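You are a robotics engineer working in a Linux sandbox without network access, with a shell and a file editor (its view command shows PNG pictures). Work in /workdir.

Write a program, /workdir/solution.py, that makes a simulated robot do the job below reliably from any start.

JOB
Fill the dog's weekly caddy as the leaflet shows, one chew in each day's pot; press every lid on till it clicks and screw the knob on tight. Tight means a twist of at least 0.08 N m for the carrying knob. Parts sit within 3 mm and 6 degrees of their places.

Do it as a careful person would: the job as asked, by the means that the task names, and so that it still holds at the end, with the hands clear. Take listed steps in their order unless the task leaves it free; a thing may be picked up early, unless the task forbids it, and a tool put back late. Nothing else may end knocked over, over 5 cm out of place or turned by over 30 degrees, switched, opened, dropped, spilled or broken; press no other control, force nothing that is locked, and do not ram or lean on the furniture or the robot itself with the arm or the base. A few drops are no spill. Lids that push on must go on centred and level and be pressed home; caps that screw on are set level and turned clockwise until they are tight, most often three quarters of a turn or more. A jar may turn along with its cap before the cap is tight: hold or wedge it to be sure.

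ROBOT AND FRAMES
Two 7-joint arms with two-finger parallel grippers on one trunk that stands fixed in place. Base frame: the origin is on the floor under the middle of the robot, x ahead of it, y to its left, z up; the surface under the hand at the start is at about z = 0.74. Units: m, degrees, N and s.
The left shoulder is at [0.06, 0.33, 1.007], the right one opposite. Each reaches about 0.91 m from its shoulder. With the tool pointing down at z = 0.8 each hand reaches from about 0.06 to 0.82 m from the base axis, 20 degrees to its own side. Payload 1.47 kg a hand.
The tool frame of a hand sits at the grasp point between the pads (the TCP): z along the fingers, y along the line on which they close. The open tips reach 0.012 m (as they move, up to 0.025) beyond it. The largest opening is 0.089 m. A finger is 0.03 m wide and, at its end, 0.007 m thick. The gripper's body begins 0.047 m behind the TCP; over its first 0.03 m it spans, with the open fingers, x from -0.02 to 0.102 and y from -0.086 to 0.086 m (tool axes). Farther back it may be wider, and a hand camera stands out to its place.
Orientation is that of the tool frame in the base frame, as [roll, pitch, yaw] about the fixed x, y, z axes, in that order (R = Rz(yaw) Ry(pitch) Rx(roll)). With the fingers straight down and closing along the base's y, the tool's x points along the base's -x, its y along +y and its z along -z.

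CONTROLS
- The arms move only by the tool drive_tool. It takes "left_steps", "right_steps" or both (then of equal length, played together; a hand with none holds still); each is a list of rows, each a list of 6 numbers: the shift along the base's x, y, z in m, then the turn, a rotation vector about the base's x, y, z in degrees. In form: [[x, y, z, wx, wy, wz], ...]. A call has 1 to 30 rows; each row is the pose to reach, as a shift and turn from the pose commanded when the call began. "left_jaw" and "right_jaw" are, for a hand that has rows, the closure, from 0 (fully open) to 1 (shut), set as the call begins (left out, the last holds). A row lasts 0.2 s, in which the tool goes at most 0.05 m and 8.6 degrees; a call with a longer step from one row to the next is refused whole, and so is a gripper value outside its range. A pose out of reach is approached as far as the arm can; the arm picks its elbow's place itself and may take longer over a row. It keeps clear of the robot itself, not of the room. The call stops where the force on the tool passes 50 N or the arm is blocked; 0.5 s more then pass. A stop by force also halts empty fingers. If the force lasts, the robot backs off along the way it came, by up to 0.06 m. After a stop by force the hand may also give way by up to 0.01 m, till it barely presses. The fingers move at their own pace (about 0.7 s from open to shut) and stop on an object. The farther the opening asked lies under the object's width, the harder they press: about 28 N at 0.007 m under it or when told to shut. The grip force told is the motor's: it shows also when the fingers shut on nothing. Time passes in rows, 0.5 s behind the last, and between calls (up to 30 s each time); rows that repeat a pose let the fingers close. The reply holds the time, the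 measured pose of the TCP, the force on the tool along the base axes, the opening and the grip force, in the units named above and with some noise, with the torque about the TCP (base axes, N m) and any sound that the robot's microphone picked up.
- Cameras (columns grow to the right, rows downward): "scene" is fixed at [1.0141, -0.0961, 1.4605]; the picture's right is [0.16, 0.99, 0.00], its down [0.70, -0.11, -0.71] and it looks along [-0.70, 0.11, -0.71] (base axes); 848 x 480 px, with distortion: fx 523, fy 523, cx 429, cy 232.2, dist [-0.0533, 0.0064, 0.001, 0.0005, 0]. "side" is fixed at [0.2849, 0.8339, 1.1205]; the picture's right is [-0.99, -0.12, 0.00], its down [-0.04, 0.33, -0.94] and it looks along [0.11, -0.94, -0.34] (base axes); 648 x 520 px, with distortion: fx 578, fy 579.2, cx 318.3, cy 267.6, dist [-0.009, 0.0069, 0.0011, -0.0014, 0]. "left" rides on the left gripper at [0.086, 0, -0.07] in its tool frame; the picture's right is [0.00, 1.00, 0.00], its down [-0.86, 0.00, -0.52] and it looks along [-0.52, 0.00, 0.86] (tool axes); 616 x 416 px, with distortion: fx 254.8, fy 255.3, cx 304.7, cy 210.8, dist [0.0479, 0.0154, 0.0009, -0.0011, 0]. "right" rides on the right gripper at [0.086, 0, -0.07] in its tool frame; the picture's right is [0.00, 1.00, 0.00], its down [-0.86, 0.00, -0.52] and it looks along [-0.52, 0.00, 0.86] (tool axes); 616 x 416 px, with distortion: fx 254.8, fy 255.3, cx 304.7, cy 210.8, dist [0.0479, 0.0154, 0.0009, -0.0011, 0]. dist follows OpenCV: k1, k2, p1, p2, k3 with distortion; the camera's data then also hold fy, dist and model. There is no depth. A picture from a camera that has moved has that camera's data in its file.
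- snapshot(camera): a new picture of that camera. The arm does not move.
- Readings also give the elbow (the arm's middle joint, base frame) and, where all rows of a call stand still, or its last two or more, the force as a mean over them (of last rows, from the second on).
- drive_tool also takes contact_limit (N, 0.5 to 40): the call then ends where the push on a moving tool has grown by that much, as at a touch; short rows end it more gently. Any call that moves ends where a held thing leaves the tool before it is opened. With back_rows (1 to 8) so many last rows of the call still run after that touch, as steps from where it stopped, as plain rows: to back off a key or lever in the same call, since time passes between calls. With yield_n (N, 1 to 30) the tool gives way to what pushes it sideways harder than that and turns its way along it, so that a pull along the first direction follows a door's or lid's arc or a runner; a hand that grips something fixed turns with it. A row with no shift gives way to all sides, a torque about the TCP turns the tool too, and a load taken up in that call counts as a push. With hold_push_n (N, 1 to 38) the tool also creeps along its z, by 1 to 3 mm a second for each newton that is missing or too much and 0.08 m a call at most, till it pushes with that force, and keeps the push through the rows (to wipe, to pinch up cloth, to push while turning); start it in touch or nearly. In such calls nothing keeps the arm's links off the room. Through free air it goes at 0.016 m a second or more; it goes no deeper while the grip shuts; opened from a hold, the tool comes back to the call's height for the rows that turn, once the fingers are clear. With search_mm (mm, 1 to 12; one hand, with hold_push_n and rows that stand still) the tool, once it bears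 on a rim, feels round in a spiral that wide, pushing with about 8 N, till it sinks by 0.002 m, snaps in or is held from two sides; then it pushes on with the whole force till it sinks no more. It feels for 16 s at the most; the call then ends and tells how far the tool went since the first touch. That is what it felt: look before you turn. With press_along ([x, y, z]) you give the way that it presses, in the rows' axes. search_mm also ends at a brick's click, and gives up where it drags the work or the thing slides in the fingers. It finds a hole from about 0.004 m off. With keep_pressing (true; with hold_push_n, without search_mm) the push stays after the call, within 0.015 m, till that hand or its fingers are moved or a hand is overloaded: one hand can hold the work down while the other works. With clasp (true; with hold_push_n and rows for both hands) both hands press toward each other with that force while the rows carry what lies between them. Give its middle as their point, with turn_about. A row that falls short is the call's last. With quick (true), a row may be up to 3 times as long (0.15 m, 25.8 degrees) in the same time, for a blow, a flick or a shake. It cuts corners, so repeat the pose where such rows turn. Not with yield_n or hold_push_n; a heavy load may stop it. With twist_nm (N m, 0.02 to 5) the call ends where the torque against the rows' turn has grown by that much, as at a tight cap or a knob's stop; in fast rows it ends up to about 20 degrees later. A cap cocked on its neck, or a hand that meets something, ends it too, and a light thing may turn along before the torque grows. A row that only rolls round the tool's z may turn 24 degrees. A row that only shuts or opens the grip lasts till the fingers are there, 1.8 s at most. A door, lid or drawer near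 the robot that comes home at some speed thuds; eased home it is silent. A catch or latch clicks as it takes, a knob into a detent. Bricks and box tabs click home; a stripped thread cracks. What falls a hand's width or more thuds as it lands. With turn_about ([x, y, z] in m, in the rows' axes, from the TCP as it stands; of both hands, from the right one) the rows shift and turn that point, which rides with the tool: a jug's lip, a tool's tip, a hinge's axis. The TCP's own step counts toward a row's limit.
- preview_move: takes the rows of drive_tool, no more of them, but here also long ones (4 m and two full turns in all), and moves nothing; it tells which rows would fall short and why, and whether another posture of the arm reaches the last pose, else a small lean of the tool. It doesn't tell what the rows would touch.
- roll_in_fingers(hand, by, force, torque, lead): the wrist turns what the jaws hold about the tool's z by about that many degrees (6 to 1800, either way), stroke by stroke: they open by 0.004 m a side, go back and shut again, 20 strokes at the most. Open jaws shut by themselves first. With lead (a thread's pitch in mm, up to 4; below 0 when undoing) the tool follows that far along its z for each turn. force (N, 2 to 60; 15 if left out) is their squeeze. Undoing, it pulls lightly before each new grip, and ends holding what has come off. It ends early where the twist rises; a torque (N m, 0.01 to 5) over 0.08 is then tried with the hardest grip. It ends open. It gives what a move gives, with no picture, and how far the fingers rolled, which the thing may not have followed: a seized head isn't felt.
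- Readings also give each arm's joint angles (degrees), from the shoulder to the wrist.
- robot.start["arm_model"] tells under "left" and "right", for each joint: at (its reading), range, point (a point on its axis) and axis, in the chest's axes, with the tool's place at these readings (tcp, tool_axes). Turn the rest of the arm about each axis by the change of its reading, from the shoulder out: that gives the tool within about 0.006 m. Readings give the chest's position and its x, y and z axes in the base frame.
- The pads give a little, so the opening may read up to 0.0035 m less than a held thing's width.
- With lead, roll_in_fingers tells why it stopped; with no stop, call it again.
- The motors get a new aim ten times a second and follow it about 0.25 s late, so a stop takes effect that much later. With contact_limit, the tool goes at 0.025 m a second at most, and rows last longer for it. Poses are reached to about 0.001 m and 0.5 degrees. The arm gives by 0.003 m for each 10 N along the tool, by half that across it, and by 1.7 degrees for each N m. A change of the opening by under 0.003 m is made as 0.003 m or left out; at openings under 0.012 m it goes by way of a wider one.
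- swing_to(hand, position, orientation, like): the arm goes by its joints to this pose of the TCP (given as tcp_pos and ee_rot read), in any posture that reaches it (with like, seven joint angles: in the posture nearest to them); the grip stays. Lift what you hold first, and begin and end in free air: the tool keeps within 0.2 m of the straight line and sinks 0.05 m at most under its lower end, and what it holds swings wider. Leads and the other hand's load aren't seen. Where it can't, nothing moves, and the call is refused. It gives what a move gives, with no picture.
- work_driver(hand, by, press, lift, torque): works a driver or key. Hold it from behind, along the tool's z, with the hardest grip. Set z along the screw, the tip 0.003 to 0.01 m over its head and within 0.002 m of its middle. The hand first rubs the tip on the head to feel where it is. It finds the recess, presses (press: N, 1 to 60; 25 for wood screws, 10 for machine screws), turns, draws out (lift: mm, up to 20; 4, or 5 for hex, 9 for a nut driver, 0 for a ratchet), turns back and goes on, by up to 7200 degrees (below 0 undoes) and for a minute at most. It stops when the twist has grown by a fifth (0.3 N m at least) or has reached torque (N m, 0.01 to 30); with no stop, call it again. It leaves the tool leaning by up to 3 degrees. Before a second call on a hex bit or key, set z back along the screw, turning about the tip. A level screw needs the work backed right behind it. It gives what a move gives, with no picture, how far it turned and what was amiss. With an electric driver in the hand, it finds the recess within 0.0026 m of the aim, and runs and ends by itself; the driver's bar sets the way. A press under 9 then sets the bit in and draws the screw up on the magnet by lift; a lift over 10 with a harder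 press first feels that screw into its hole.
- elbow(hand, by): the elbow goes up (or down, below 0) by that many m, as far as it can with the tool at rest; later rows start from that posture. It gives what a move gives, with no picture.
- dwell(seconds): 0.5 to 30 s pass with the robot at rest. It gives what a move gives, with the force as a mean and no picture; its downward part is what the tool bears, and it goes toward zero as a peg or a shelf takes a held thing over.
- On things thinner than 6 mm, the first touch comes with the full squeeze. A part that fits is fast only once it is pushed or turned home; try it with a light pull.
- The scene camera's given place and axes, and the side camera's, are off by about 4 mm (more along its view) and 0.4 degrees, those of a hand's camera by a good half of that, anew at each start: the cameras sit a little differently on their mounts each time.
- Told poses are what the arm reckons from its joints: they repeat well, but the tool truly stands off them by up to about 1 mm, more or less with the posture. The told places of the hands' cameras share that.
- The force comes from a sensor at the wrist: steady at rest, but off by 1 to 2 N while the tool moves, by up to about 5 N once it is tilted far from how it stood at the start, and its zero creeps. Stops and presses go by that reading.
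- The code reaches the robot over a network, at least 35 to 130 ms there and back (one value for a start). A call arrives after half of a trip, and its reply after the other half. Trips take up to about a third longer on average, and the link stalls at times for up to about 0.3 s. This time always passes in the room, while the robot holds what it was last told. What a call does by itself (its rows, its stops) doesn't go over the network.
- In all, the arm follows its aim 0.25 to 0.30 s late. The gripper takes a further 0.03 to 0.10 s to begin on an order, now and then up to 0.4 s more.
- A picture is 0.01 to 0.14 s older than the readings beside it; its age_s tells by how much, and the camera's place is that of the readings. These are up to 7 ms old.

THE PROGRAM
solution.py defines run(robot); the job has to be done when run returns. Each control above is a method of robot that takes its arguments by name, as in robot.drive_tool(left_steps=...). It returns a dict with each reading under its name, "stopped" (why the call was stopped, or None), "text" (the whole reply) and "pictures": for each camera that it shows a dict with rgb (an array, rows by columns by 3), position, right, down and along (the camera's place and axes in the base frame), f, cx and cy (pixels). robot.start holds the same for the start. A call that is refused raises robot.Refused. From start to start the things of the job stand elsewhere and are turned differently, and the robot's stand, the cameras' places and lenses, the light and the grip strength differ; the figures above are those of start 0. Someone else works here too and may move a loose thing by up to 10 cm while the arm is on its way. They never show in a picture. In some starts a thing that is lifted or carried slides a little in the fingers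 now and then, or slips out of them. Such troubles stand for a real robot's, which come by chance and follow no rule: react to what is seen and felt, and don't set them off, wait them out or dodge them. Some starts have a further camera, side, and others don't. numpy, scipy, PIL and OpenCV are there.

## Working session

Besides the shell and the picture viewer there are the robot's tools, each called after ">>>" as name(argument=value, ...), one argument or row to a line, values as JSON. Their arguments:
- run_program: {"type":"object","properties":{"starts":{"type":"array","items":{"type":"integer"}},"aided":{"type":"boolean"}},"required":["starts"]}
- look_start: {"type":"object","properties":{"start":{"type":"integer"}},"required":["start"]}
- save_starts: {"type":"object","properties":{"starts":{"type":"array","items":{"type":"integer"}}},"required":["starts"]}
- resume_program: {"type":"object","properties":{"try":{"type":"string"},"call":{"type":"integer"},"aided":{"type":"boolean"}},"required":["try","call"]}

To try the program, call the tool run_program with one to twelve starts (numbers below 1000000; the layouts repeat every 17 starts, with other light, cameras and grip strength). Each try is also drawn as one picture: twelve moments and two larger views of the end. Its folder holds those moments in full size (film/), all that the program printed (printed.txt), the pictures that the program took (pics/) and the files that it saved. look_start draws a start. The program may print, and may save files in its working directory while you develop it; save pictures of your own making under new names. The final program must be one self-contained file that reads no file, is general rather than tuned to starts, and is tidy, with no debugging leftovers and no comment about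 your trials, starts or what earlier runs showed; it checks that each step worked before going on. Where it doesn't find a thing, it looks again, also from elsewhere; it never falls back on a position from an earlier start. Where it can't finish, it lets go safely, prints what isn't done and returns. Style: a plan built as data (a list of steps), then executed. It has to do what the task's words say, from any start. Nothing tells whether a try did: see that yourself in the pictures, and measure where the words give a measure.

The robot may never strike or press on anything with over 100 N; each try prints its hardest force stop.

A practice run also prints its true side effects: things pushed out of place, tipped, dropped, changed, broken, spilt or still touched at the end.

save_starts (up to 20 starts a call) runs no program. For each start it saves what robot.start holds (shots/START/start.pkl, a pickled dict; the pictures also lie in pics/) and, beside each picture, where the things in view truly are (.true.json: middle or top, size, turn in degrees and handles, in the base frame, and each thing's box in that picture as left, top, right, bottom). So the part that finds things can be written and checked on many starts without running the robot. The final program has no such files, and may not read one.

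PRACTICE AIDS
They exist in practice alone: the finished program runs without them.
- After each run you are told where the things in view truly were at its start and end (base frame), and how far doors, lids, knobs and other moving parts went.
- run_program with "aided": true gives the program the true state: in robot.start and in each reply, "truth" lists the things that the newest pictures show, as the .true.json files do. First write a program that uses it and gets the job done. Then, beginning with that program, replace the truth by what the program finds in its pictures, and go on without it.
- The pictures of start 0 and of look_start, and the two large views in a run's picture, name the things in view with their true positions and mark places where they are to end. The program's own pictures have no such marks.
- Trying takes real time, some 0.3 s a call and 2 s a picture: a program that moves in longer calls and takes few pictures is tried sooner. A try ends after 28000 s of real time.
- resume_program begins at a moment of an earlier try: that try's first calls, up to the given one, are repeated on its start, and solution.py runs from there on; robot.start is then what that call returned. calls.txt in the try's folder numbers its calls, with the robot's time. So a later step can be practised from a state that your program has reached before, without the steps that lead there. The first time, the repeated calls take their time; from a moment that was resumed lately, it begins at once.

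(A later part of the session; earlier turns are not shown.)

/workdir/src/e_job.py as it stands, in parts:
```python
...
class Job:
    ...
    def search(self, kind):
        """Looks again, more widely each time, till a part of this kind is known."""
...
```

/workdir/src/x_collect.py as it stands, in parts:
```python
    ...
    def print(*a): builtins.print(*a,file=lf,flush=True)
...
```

```bash
cd /workdir && grep -h "NOTE" runs/009_*/log.txt runs/010_*/log.txt | cut -d']' -f2- | sed 's/row [0-9]*/row N/; s/(left hand)//; s/(right hand)//' | sort | uniq -c | sort -rn | cut -c1-250; grep "SETBACK" runs/009_*/log.txt runs/010_*/log.txt | cut -c1-200; grep -B8 -A12 "left the\|slipped\|leaves\|no longer h" runs/009_start2/log.txt | cut -c1-260 | tail -40
```

```text
     50  NOTE drive_tool None snap
     42  NOTE drive_tool stopped in row N : the torque grew by the amount asked; the commanded pose is now the measured one None
     10  NOTE roll_in_fingers the twist at the wrist rose to the torque asked for None
      4  NOTE drive_tool stopped in row N : the force on the tool changed by as much as was asked; the commanded pose now lies on the row's line, as far along as the tool got snap
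      4  NOTE drive_tool stopped in row N : it sank and bears again, or is held from two sides; the commanded pose is now the measured one None
      2  NOTE roll_in_fingers the grip shut on nothing None
      1  NOTE drive_tool stopped in row N : the held thing left the tool; the commanded pose is now the measured one None
      1  NOTE drive_tool stopped in row N : it sank and bears again, or is held from two sides; the commanded pose is now the measured one snap
runs/009_start2/log.txt:[84 120s p25] SETBACK the probiotic chew for Tue the probiotic chew did not go into the pot
runs/009_start2/log.txt:[101 145s p28] SETBACK the probiotic chew for Tue the probiotic chew did not go into the pot
runs/009_start2/log.txt:[283 408s p69] SETBACK the lid for Sun the right hand fell short by 0.058 m
runs/009_start2/log.txt:[290 419s p71] SETBACK the lid for Sun the right hand fell short by 0.050 m
runs/009_start2/log.txt:[297 430s p73] SETBACK the lid for Sun the right hand fell short by 0.049 m
runs/009_start2/log.txt:[304 441s p75] SETBACK the lid for Sun the right hand fell short by 0.050 m
runs/009_start2/log.txt:[311 453s p77] SETBACK the lid for Sun the right hand fell short by 0.049 m
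runs/009_start2/log.txt:[315 461s p78] SETBACK the lid for Sun the right hand fell short by 0.056 m
runs/009_start2/log.txt:[319 469s p79] SETBACK the lid for Sun the right hand fell short by 0.058 m
runs/009_start2/log.txt:[324 478s p80] SETBACK the lid for Sun the right hand fell short by 0.057 m
runs/009_start2/log.txt:[337 502s p83] SETBACK the knob the left hand was stopped in row 7 (left hand): the held thing left the tool; the commanded pose is now the measured one
runs/009_start2/log.txt:[355 533s p87] SETBACK the knob the knob has to be taken up afresh
runs/010_start1/log.txt:[48 75s p17] SETBACK the joint chew for Thu the fingers missed the joint chew
runs/010_start1/log.txt:[70 102s p23] SETBACK the joint chew for Sat the joint chew is no longer where it was
runs/010_start13/log.txt:[31 49s p12] SETBACK the joint chew for Mon the fingers missed the joint chew
runs/010_start13/log.txt:[71 103s p23] SETBACK the joint chew for Sat the joint chew is no longer where it was
runs/010_start15/log.txt:[252 389s p67] SETBACK the lid for Sat the lid has to be taken up afresh
runs/010_start19/log.txt:[88 129s p27] SETBACK the probiotic chew for Tue the probiotic chew has to be taken up afresh
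runs/010_start19/log.txt:[279 413s p73] SETBACK the lid for Sun the lid has to be taken up afresh
runs/010_start19/log.txt:[315 474s p80] SETBACK the knob the knob has to be taken up afresh
runs/010_start4/log.txt:[66 99s p24] SETBACK the joint chew for Sat the joint chew has moved
runs/010_start5/log.txt:[267 400s p71] SETBACK the lid for Sun the lid has to be taken up afresh
runs/010_start6/log.txt:[99 150s p32] SETBACK the probiotic chew for Fri the fingers missed the probiotic chew
runs/010_start6/log.txt:[103 155s p33] SETBACK the probiotic chew for Fri the probiotic chew is no longer where it was
runs/010_start6/log.txt:[222 343s p62] SETBACK the lid for Thu the lid has to be taken up afresh
runs/010_start6/log.txt:[236 361s p64] SETBACK the lid for Thu the lid has to be taken up afresh
runs/010_start6/log.txt:[250 380s p66] SETBACK the lid for Thu the lid has to be taken up afresh
runs/010_start6/log.txt:[264 399s p68] SETBACK the lid for Thu the lid has to be taken up afresh
runs/010_start6/log.txt:[278 419s p70] SETBACK the lid for Thu the lid has to be taken up afresh
runs/010_start6/log.txt:[292 437s p72] SETBACK the lid for Thu the lid has to be taken up afresh
runs/010_start6/log.txt:[306 456s p74] SETBACK the lid for Thu the lid has to be taken up afresh
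runs/010_start6/log.txt:[320 474s p76] SETBACK the lid for Thu the lid has to be taken up afresh
runs/010_start6/log.txt:[377 566s p89] SETBACK the knob the knob is no longer where it was
[321 473s p80] above lid <[288.4, -218.9, 755.0] ax[-27.2, 0.1] h0.1> 1 [err [0.4, -0.9, -0.0] tilt 27 yaw 86]
[324 478s p80] SETBACK the lid for Sun the right hand fell short by 0.057 m
[324 478s p80] STEP the knob
[327 482s p81] above knob <[361.9, 400.5, 754.5] ax[0.0, 0.0] h0.0> 0.5167 [err [1.9, -0.5, -1.5] tilt 73 yaw 170]
[329 484s p82] hover knob <[361.7, 400.5, 755.7] ax[-14.9, -70.9] h-4.5> 0.8491 [err [1.7, -0.5, -0.3] tilt 73 yaw 170]
[332 492s p83] hover knob <[361.8, 400.8, 755.2] ax[-15.4, -70.7] h-3.1> 0.8868 [err [1.8, -0.2, -0.8] tilt 73 yaw 170]
[332 492s p83] grip left False 6.992 <[356.2, 383.7, 773.5] ax[12.4, 39.9] h77.9> <[363.3, 272.6, 788.0] ax[-17.1, -30.6] h60.0> 245.9 250.7
[335 499s p83] closed 0.0336 22.5 [0.9 -0.5 0.4] <[1.2, -0.0, 25.2] ax[-36.0, 0.0] h51.0>
[337 502s p83] NOTE drive_tool stopped in row 7 (left hand): the held thing left the tool; the commanded pose is now the measured one None
[337 502s p83] SETBACK the knob the left hand was stopped in row 7 (left hand): the held thing left the tool; the commanded pose is now the measured one
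[344 512s p86] above knob <[342.5, 411.5, 756.7] ax[-1.4, 83.4] h0.0> 0.7794 [err [1.5, -1.5, 0.7] tilt 73 yaw -166]
[346 516s p87] hover knob <[342.5, 412.0, 754.8] ax[-2.7, 82.3] h-9.9> 0.791 [err [1.5, -1.0, -1.2] tilt 73 yaw -166]
[346 516s p87] grip left False 8.383 <[341.4, 431.3, 771.7] ax[2.4, -46.7] h-88.1> <[363.3, 272.6, 788.0] ax[-17.1, -30.6] h60.0> 72.49 250.7
[349 521s p87] closed 0.0336 19.5 [0.7 -0.5 0.2] <[0.7, 0.0, 25.6] ax[-36.1, -0.0] h-35.3>
[355 533s p87] SETBACK the knob the knob has to be taken up afresh
[360 542s p88] above knob <[356.6, 258.0, 766.3] ax[0.0, 0.0] h0.0> 0.8197 [err [0.6, -1.0, -0.7] tilt 0 yaw 13]
[362 544s p89] hover knob <[356.8, 258.0, 767.6] ax[0.0, 0.0] h0.0> 0.8 [err [0.8, -1.0, 0.6] tilt 0 yaw 13]
[362 544s p89] grip left True 0.01495 <[356.8, 258.0, 793.5] ax[0.0, 0.0] h-120.0> <[495.9, -20.0, 852.4] ax[0.0, 0.0] h-150.0> 73.62 68.72
[365 550s p89] closed 0.0332 16.7 [0.7 -0.4 0.2] <[0.4, -0.0, 26.2] ax[0.0, 0.0] h-119.8>
[368 554s p90] held <[-0.8, -0.5, 27.6] ax[-5.1, 0.0] h-119.7> 0.9661 prior <[0.4, -0.0, 26.2] ax[0.0, 0.0] h-119.8> true [[0.0, 0.6, 26.7] tilt 1 yaw -17] 0.0332
[368 554s p90] refit <[495.6, -21.4, 740.4] ax[0.0, 0.0] h-2.0> 372 0.9973
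[370 557s p90] touch [0.6, 0.6, -1.2] [1 -0.5 0.6] [snap]
```

```bash
cd /workdir && python3 - <<'E'
import re,glob,numpy as np,ast
for f in sorted(glob.glob('runs/010_*/log.txt')+glob.glob('runs/009_*/log.txt')):
    out=[]
    for l in open(f):
        if '] STEP' in l: st=l.split('STEP the ')[1].strip()
        if '] held' in l:
            ps=re.findall(r'<(\[.*?\]) ax(\[.*?\]) h([-\d.]+)>',l); m=re.search(r'true \[(\[.*?\]) tilt (\S+) yaw (\S+)\]',l)
            est,pri=[np.array(ast.literal_eval(p[0])) for p in ps[:2]]
            if not m: out.append('?'); continue
            t=np.array(ast.literal_eval(m[1])); d=t-pri
            if abs(d).max()>1.9 or abs(t-est).max()>1.6 or 4<float(m[2])<80: out.append(f"{st[:3]}{st[-3:]} true-prior{d.round(1).tolist()} est-prior{(est-pri).round(1).tolist()} tilt{m[2]} ax{ps[0][1]}")
    print(f[5:16],' | '.join(out))
E
```

```text
009_start0/ joiMon true-prior[0.2, 0.1, -0.9] est-prior[-3.2, -0.2, 2.9] tilt0 ax[9.1, 0.0] | joiThu true-prior[-1.3, -0.5, -1.0] est-prior[-3.7, 0.4, 2.8] tilt0 ax[5.9, -0.0] | joiSat true-prior[-1.2, -0.3, -2.0] est-prior[-4.2, 0.3, 3.5] tilt0 ax[7.2, 0.0] | proTue true-prior[-1.1, -0.3, -1.2] est-prior[2.7, 0.3, -2.5] tilt1 ax[-1.7, -0.0] | proFri true-prior[-0.4, 0.1, -1.9] est-prior[3.3, 0.9, -3.1] tilt1 ax[-1.6, 0.0] | salWed true-prior[0.2, -0.4, -2.2] est-prior[1.4, 0.6, -0.6] tilt1 ax[-0.6, 0.0] | salSun true-prior[1.8, 0.3, -1.6] est-prior[-0.8, 1.0, 0.4] tilt0 ax[13.4, 0.0] | lidThu true-prior[-0.1, -0.4, 0.1] est-prior[1.7, 0.3, 0.1] tilt1 ax[0.1, -0.0]
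009_start2/ joiMon true-prior[-0.2, -0.5, -1.5] est-prior[-3.6, -1.1, 3.5] tilt1 ax[5.5, 0.0] | joiThu true-prior[-1.0, -0.3, -0.9] est-prior[-5.0, -0.3, 4.0] tilt0 ax[6.4, 0.0] | joiSat true-prior[0.1, 0.1, -1.4] est-prior[-4.1, -0.5, 3.4] tilt0 ax[4.7, -0.0] | proTue true-prior[1.1, 0.5, -0.7] est-prior[-2.2, -0.3, 3.2] tilt0 ax[5.4, -0.0] | proTue true-prior[-1.0, -0.1, -0.5] est-prior[4.6, -0.9, -3.9] tilt1 ax[-1.7, -0.0] | proTue true-prior[0.3, -0.6, -0.3] est-prior[2.3, -0.4, -1.4] tilt0 ax[-1.0, 0.0] | proFri true-prior[0.7, -0.1, -1.0] est-prior[2.4, -0.2, -1.9] tilt0 ax[-1.1, -0.0] | salSun true-prior[0.2, 0.5, -0.8] est-prior[-2.3, -0.4, 2.7] tilt0 ax[2.3, 0.0] | lidTue true-prior[-0.1, -0.5, -2.1] est-prior[0.3, 0.8, 0.3] tilt0 ax[1.1, 0.0] | lidWed true-prior[-0.7, 1.4, -1.4] est-prior[0.0, -0.3, 0.6] tilt0 ax[0.1, -0.0] | lidThu true-prior[1.2, 0.1, -2.6] est-prior[0.9, -0.0, -0.5] tilt0 ax[0.4, -0.0] | lidFri true-prior[1.2, -0.8, -2.1] est-prior[0.7, -0.3, -0.1] tilt1 ax[0.8, 0.0] | lidSat true-prior[-0.6, -0.9, -1.8] est-prior[0.8, 0.1, 0.0] tilt1 ax[0.5, -0.0]
010_start1/ joiThu true-prior[1.0, 0.2, 2.2] est-prior[2.4, 0.3, 0.0] tilt0 ax[-0.0, 0.0] | knonob true-prior[0.5, -0.7, 2.0] est-prior[3.2, -0.1, 0.0] tilt1 ax[6.7, -0.0]
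010_start10 joiSat true-prior[0.1, -0.3, 0.1] est-prior[1.7, 1.4, 0.0] tilt1 ax[-0.0, -0.0]
010_start13 
010_start15 
010_start19 joiMon true-prior[-92.9, 108.0, 78.1] est-prior[3.1, -0.1, 0.0] tilt0 ax[-0.1, 0.0] | salWed true-prior[2.1, 0.1, 0.1] est-prior[1.1, 0.6, 0.0] tilt0 ax[0.2, -0.0]
010_start3/ lidThu true-prior[0.1, -1.1, 0.2] est-prior[-0.3, 1.1, 0.0] tilt0 ax[2.6, -0.0] | lidSat true-prior[-1.4, 1.0, 1.2] est-prior[1.1, 0.5, 0.0] tilt1 ax[1.9, -0.0] | lidSun true-prior[-0.7, 2.2, 0.9] est-prior[1.6, 1.0, 0.0] tilt2 ax[2.2, -0.0]
010_start4/ proFri true-prior[1.9, 0.4, -1.5] est-prior[-0.5, -0.4, 0.0] tilt0 ax[-0.1, -0.0] | salSun true-prior[1.7, -0.2, 0.0] est-prior[-0.3, -0.5, 0.0] tilt1 ax[-0.0, -0.0]
010_start5/ proTue true-prior[0.8, -0.9, 1.0] est-prior[2.5, -1.2, 0.0] tilt0 ax[-0.1, -0.0]
010_start6/ lidFri true-prior[0.0, -0.4, 3.2] est-prior[2.7, 1.0, 0.0] tilt0 ax[-2.0, 0.0] | lidSat true-prior[-0.8, 0.3, -1.6] est-prior[-1.2, 0.3, 0.0] tilt1 ax[3.3, 0.0]
010_start8/ lidThu true-prior[-0.9, 0.6, -5.2] est-prior[-3.4, -0.4, 0.0] tilt0 ax[-1.7, 0.0]
```

```bash
cd /workdir && python3 - <<'E'
import re,glob,numpy as np,ast
for f in sorted(glob.glob('runs/010_*/log.txt')):
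    out=[];cur=''
    for l in open(f):
        m=re.search(r'\] (touch|search|press|eased) ([PQR]) (\[.*?\]) (\[.*?\]) (\[.*?\]) (\[.*?\])',l)
        if m:
            p=ast.literal_eval(m[3]); F=[float(x) for x in m[4][1:-1].split()]
            if m[1]=='touch': cur=f"{m[2]} t{p[2]:+.1f}{'!' if 'snap' in m[6] else ''}"
            elif m[1]=='search': cur+=f" s{p[2]:+.1f}{'!' if 'snap' in m[6] else ''}"
            elif m[1]=='press': cur+=f" p{p[2]:+.0f} F{F[2]:.0f}/{np.hypot(*F[:2]):.0f}{'!' if 'snap' in m[6] else ''}"
        m=re.search(r'RESULT ([PQR]) (\w+) (\[.*?\]) true \[(\[.*?\]) tilt (\S+)',l)
        if m: out.append(cur+f" z{ast.literal_eval(m[4])[2]:.0f}")
    print(f[9:16],' | '.join(out))
E
grep -h "press\|touch" runs/009_start0/log.txt runs/009_start2/log.txt | cut -c1-120; cat runs/003_start0/printed.txt | grep -i "snap" | cut -c1-250 | head; cat runs/004_start0/printed.txt | grep -i "snap" | cut -c1-250 | head
```

```text
start1/ P t+1.7 p-16 F22/6 z792 | Q t+0.3 p-18 F22/3! z791 | R t-0.1 p-12 F23/1! z791 | P t-0.5 p-18 F25/10! z791 | Q t+1.2 p-16 F22/5! z791 | R t+0.3 p-18 F31/6! z791 | P t+0.7 p-17 F2/1! z791
start10 Q t-0.2 p-18 F22/11! z791 | R t-0.6 p-18 F28/2 z792 | P t+0.4 p-17 F22/7! z791 | Q t+0.5 p-17 F23/7 z792 | R t+1.4 p-16 F29/4 z792 | P t-0.8 p-17 F18/2 z792 | Q t-0.3 p-18 F28/15! z791
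start13 R t+0.3 p-17 F27/4! z791 | P t-0.0 p-16 F25/6! z791 | Q t+0.2 p-12 F23/3! z791 | R t+0.4 p-10 F24/1! z791 | P t+1.1 p-16 F19/3 z792 | Q t+1.0 p-11 F24/5! z791 | R t+0.7 p-8 F25/1 z792
start15 P t-0.0 p-17 F2/1 z792 | Q t-0.1 p-18 F32/8 z792 | R t+0.3 p-18 F30/6! z791 | P t-1.0 p-18 F22/12 z792 | Q t+0.2 p-18 F28/10 z792 | P t-1.5 p-19 F22/3! z791 | Q t+0.8 p-19 F27/12! z791
start19 P t+0.0 p-18 F24/6 z792 | Q t+0.2 p-18 F31/6! z791 | R t-0.5 p-18 F24/3! z791 | P t-0.5 p-19 F22/12! z791 | Q t+0.2 p-17 F28/9! z791 | R t+0.2 p-18 F28/2 z792 | Q t+0.5 p-17 F31/14 z792
start3/ P t+1.2 p-17 F20/6! z791 | Q t+6.3 s-1.3! z791 | R t+0.0 p-16 F29/6! z791 | P t+0.8 p-17 F25/12 z792 | Q t+3.9 s-2.7 p-16 F30/12 z792 | R t+1.0 p-18 F28/6! z791 | P t+0.2 p-18 F28/9! z791
start4/ P t+0.6 p-17 F21/9! z791 | Q t+0.2 p-18 F22/3! z791 | R t+0.4 p-17 F23/2! z791 | P t+0.8 p-16 F18/11! z791 | Q t+5.9 s-0.0 p-17 F30/12 z792 | R t+0.4 p-17 F27/5! z791 | P t+1.5 p-15 F24/9! z791
start5/ R t+0.8 p-18 F28/5! z791 | P t-0.1 p-18 F22/6! z791 | Q t-0.2 p-19 F31/10 z792 | R t+0.5 p-18 F29/6! z791 | P t+1.3 p-18 F20/8! z791 | Q t+0.1 p-18 F32/9! z791 | P t-0.6 p-17 F2/1 z792
start6/ P t+5.0 s-1.8 p-18 F22/9 z792 | Q t-0.4 p-18 F23/6! z791 | R t+0.2 p-17 F21/2! z791 | R t+3.7 s+3.0 p-18 F16/3! z791 | P t+0.3 p-13 F21/5! z791 | Q t-0.8 p-18 F29/15! z791
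start8/ Q t+0.2 p-17 F22/8! z791 | R t-0.1 p-17 F21/1! z791 | P t-0.6 p-17 F22/8! z791 | Q t+1.8 p-18 F30/16 z792 | R t+0.0 p-17 F28/3! z791 | P t+0.7 p-17 F19/4 z792 | Q t+0.5 p-18 F30/12 z792
[154 217s p43] touch [0.0, -0.7, 2.0] [0.2 -0.5 1.5] []
[155 220s p43] press [0.3, -2.6, -8.7] [-6.4 2.8 17.9] [snap]
[173 246s p47] touch [0.6, 0.4, 1.8] [0.2 0 0.5] []
[174 249s p47] press [2.7, 1.9, -6.0] [-2.5 -4.7 17.3] [snap]
[191 271s p51] touch [-0.4, -0.1, 7.1] [-0.3 0.1 -0.3] []
[192 274s p51] press [1.2, 0.0, 0.5] [-5.2 -7.4 17.7] []
[210 300s p55] touch [0.7, -0.0, 6.6] [0 0.3 -0.4] []
[211 303s p55] press [0.7, -0.7, -0.5] [-6.8 -5.7 17.6] [snap]
[229 330s p59] touch [-0.0, 0.2, 1.3] [0.4 1.1 0.4] []
[230 333s p59] press [1.1, 2.2, -5.4] [-4.8 -0.9 17.3] [snap]
[247 358s p63] touch [0.4, 0.4, 1.5] [-0.1 0.8 0.3] []
[248 360s p63] press [0.8, 0.1, -0.3] [-0.1 1 -0.2] [snap]
[265 383s p67] touch [0.6, -0.0, 3.9] [0.1 0.6 0.5] []
[266 386s p67] press [1.6, -0.6, -6.1] [-4.9 -4.6 17.2] []
[284 410s p71] touch [-0.2, 0.2, -1.2] [1 0.4 -3.1] [snap]
[182 252s p47] touch [0.2, -0.6, 1.6] [-0.2 -0.1 1] []
[183 254s p47] press [0.1, -1.0, -4.1] [-1.6 0.4 0.5] [snap]
[201 282s p51] touch [0.7, 0.6, 0.9] [0.2 -0.4 0.7] []
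[202 285s p51] press [2.5, 1.5, -7.8] [-3.2 -1.7 16.5] [snap]
[219 308s p55] touch [0.8, -0.0, 5.8] [0 -0.5 -0.2] []
[220 312s p55] press [0.9, 0.2, -1.8] [-7.3 -5.4 17.8] []
[237 334s p59] touch [-0.4, 0.3, 6.8] [-0.6 -0.6 -0.1] []
[238 337s p59] press [-0.3, 1.0, -0.3] [-9.1 -3.5 18.7] []
[255 361s p63] touch [-0.2, 0.6, 1.7] [0 1.2 0.8] []
[256 364s p63] press [-0.0, 0.9, -3.1] [-1.5 0.8 -0.6] [snap]
[273 390s p67] touch [0.8, 0.6, 1.6] [0 -0.4 0.4] []
[274 393s p67] press [3.0, 0.8, -7.1] [-1.7 -3.2 15.9] []
[370 557s p90] touch [0.6, 0.6, -1.2] [1 -0.5 0.6] [snap]
z0.8120 t 290.7 p [0.4565, -0.0175, 0.8216] F [-3.2, -2.7, 21.4] T [-0.34, 0.24, -0.03] w 0.0291 g 7.6 ['heard: snap'] ['heard']
z0.8140 t 308.5 p [0.5097, -0.0305, 0.8212] F [-2.0, -0.2, 12.2] T [-0.19, 0.13, -0.02] w 0.0303 g 4.1 ['heard: snap'] ['heard']
```

```bash
cd /workdir && python3 - <<'E'
import re,glob,numpy as np,ast
for f in sorted(glob.glob('runs/010_*/log.txt')):
    out=[]; on=False
    for l in open(f):
        if 'STEP the knob' in l: on=True
        if not on: continue
        if '] touch' in l: out.append('touch'+l.split('touch')[1].split('<')[0]+('snap' if 'snap' in l else '-'))
        m=re.search(r'\] (gripped|twist \S+ push \d+) \[.*?> (\[.*?\]) (\[.*?\])',l)
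        if m: out.append(('g' if m[1]=='gripped' else m[1][6:].replace(' push ','/')+':')+m[3][1:-1].split()[2])
        m=re.search(r'RESULT knob.*? (\S+)\] tilt (\S+) yaw (\S+) .*\] (\S+?)\]',l)
        if m: out.append(f'y{m[3]}c{m[4]}|')
    print(f[9:16],' '.join(out))
E
grep -A1 "] rolled" runs/010_start3/log.txt | grep -v rolled | cut -c1-100; grep -B3 -A12 "SETBACK the lid for Thu" runs/010_start6/log.txt | head -24 | cut -c1-220
```

```text
start1/ touch [-0.2, -0.4, 2.6] - y106c-92| g-0.01 0.1/15:-0.09 y105c-92| g-0.02 0.15/15:-0.1 y100c-92| g-0.05 0.22/15:-0.13 y93c-92| g0 0.32/15:-0.1 y93c-92| g-0.01 0.5/15:-0.14 y93c-92|
start10 touch [-0.4, 0.6, 0.3] - y37c-91| g-0.03 0.1/15:-0.1 y36c-91| g-0.03 0.15/15:-0.07 y29c-91| g-0.02 0.22/15:-0.11 y23c-91| g-0.02 0.32/15:-0.07 y23c-91| g-0.02 0.5/15:-0.01 y22c-91|
start13 touch [0.3, 0.2, -1.0] - y-97c-91| g0.02 0.1/8:-0.07 y-98c-91| g0.04 0.15/8:-0.02 y-109c-91| g0.03 0.22/8:-0.03 y-110c-92| g0.02 0.32/8:-0.08 y-110c-92| g0.02 0.5/8:0.02 y-110c-92|
start15 touch [0.4, -0.7, -1.6] - y123c-90| g-0.02 0.1/8:0 y119c-90| g0 0.15/8:-0.12 y106c-90| g-0.02 0.22/8:-0.16 y106c-90| g0 0.32/8:-0.09 y106c-90| g-0.02 0.5/8:0.33 y105c-90|
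start19 touch [0.4, -0.1, -1.0] - y139c-92| g0.01 0.1/0:-0.12 y138c-92| g0 0.15/0:-0.14 y126c-92| g0.01 0.22/0:-0.15 y124c-94| g-0.03 0.32/0:0.25 y83c-134| g0 0.5/0:0.26 y42c-175|
start3/ touch [0.5, -0.1, -0.7] - y72c-90| g0.02 0.1/8:-0.04 y66c-90| g-0.01 0.15/8:-0.08 y62c-90| g-0.04 0.22/8:-0.05 y56c-90| g0.01 0.32/8:-0.05 y57c-90| g0.02 0.5/8:-0.08 y56c-90|
start4/ touch [-0.2, 0.6, -0.7] - y87c-92| g-0.01 0.1/0:-0.12 y85c-92| g-0.01 0.15/0:-0.06 y76c-92| g-0.01 0.22/0:-0.05 y72c-92| g0.01 0.32/0:0.31 y33c-132| g-0.01 0.5/0:0.26 y-7c-172|
start5/ touch [-0.1, 0.0, -0.7] - y-173c-90| g0.01 0.1/0:-0.07 y-176c-90| g0.01 0.15/0:-0.14 y176c-90| g0.02 0.22/0:-0.08 y170c-91| g-0.01 0.32/0:0.27 y129c-131| g0.03 0.5/0:0.29 y90c-170|
start6/ touch [-0.2, -0.1, -0.4] - y-70c-89| g-0.01 0.1/15:-0.07 y-72c-89| g0.01 0.15/15:-0.01 y-85c-89| g-0.02 0.22/15:-0.12 y-84c-89| g-0.04 0.32/15:-0.07 y-85c-89| g-0.01 0.5/15:0.32 y-85c-89|
start8/ touch [0.1, 0.0, -0.5] - y-126c-90| g0.01 0.1/15:-0.1 y-128c-90| g0.02 0.15/15:-0.01 y-141c-90| g-0.01 0.22/15:-0.05 y-141c-90| g-0.01 0.32/15:-0.05 y-141c-90| g-0.02 0.5/15:-0.05 y-141c-90|
[293 484s p77] 360 4
[295 514s p77] 360 4
[297 543s p77] 360 4
[299 573s p77] 360 4
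[301 603s p77] 360 4
--
[303 639s p77] 341 5
[214 329s p62] hover lid <[706.6, -291.6, 757.2] ax[0.0, 0.0] h0.0> 0.9923 [err [0.6, 0.4, -0.8] tilt 0 yaw 117]
[214 329s p62] grip right False 0.007866 <[706.6, -291.6, 777.1] ax[0.0, 0.0] h105.0> <[505.8, -160.1, 777.6] ax[0.0, 0.0] h120.0> 281.6 279.2
[217 334s p62] closed 0.044 21.8 [0.1 -0.2 -0.1] <[-0.2, -0.0, 20.1] ax[0.5, 0.0] h105.2>
[222 343s p62] SETBACK the lid for Thu the lid has to be taken up afresh
[226 347s p63] above lid <[507.2, -160.5, 757.2] ax[0.0, 0.0] h0.0> 1 [err [0.2, -0.5, -0.8] tilt 0 yaw 132]
[228 349s p64] hover lid <[507.1, -160.5, 757.2] ax[0.0, 0.0] h0.0> 0.9886 [err [0.1, -0.5, -0.8] tilt 0 yaw 132]
[228 349s p64] grip right False 0.0001905 <[507.1, -160.5, 777.1] ax[0.0, 0.0] h120.0> <[505.8, -160.1, 777.6] ax[0.0, 0.0] h120.0> 279.2 279.2
[231 354s p64] closed 0.044 21.2 [0.1 -0.2 -0.3] <[-0.6, -0.0, 20.0] ax[-0.1, -0.0] h120.2>
[236 361s p64] SETBACK the lid for Thu the lid has to be taken up afresh
[240 366s p65] above lid <[506.6, -159.5, 757.2] ax[0.0, 0.0] h0.0> 1 [err [0.6, -0.5, -0.8] tilt 0 yaw 131]
[242 368s p66] hover lid <[506.6, -159.5, 757.2] ax[0.0, 0.0] h0.0> 1 [err [0.6, -0.5, -0.8] tilt 0 yaw 131]
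[242 368s p66] grip right False 0.0004517 <[506.6, -159.5, 777.1] ax[0.0, 0.0] h120.0> <[505.8, -160.1, 777.6] ax[0.0, 0.0] h120.0> 279.1 279.2
[245 373s p66] closed 0.044 22 [0.2 -0.2 -0.3] <[-0.3, 0.0, 19.5] ax[0.1, -0.0] h119.7>
[250 380s p66] SETBACK the lid for Thu the lid has to be taken up afresh
[254 384s p67] above lid <[506.3, -160.4, 757.2] ax[0.0, 0.0] h0.0> 1 [err [0.3, -0.4, -0.8] tilt 0 yaw 131]
[256 386s p68] hover lid <[506.4, -160.4, 757.2] ax[0.0, 0.0] h0.0> 0.9659 [err [0.4, -0.4, -0.8] tilt 0 yaw 131]
[256 386s p68] grip right False 0.0001197 <[506.4, -160.4, 777.1] ax[0.0, 0.0] h120.0> <[505.8, -160.1, 777.6] ax[0.0, 0.0] h120.0> 279.2 279.2
[259 392s p68] closed 0.044 21.5 [0 -0.1 -0.3] <[-0.0, 0.0, 19.8] ax[-0.0, 0.0] h120.1>
[264 399s p68] SETBACK the lid for Thu the lid has to be taken up afresh
[268 403s p69] above lid <[506.4, -159.5, 757.2] ax[0.0, 0.0] h0.0> 1 [err [0.4, -0.5, -0.8] tilt 0 yaw 131]
[270 405s p70] hover lid <[506.4, -159.5, 757.2] ax[0.0, 0.0] h0.0> 1 [err [0.4, -0.5, -0.8] tilt 0 yaw 131]
[270 405s p70] grip right False 0.000284 <[506.4, -159.5, 777.1] ax[0.0, 0.0] h120.0> <[505.8, -160.1, 777.6] ax[0.0, 0.0] h120.0> 279.1 279.2
[273 411s p70] closed 0.044 21 [0 0 -0.2] <[0.2, -0.0, 20.3] ax[0.0, -0.0] h120.0>
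[278 419s p70] SETBACK the lid for Thu the lid has to be taken up afresh
```

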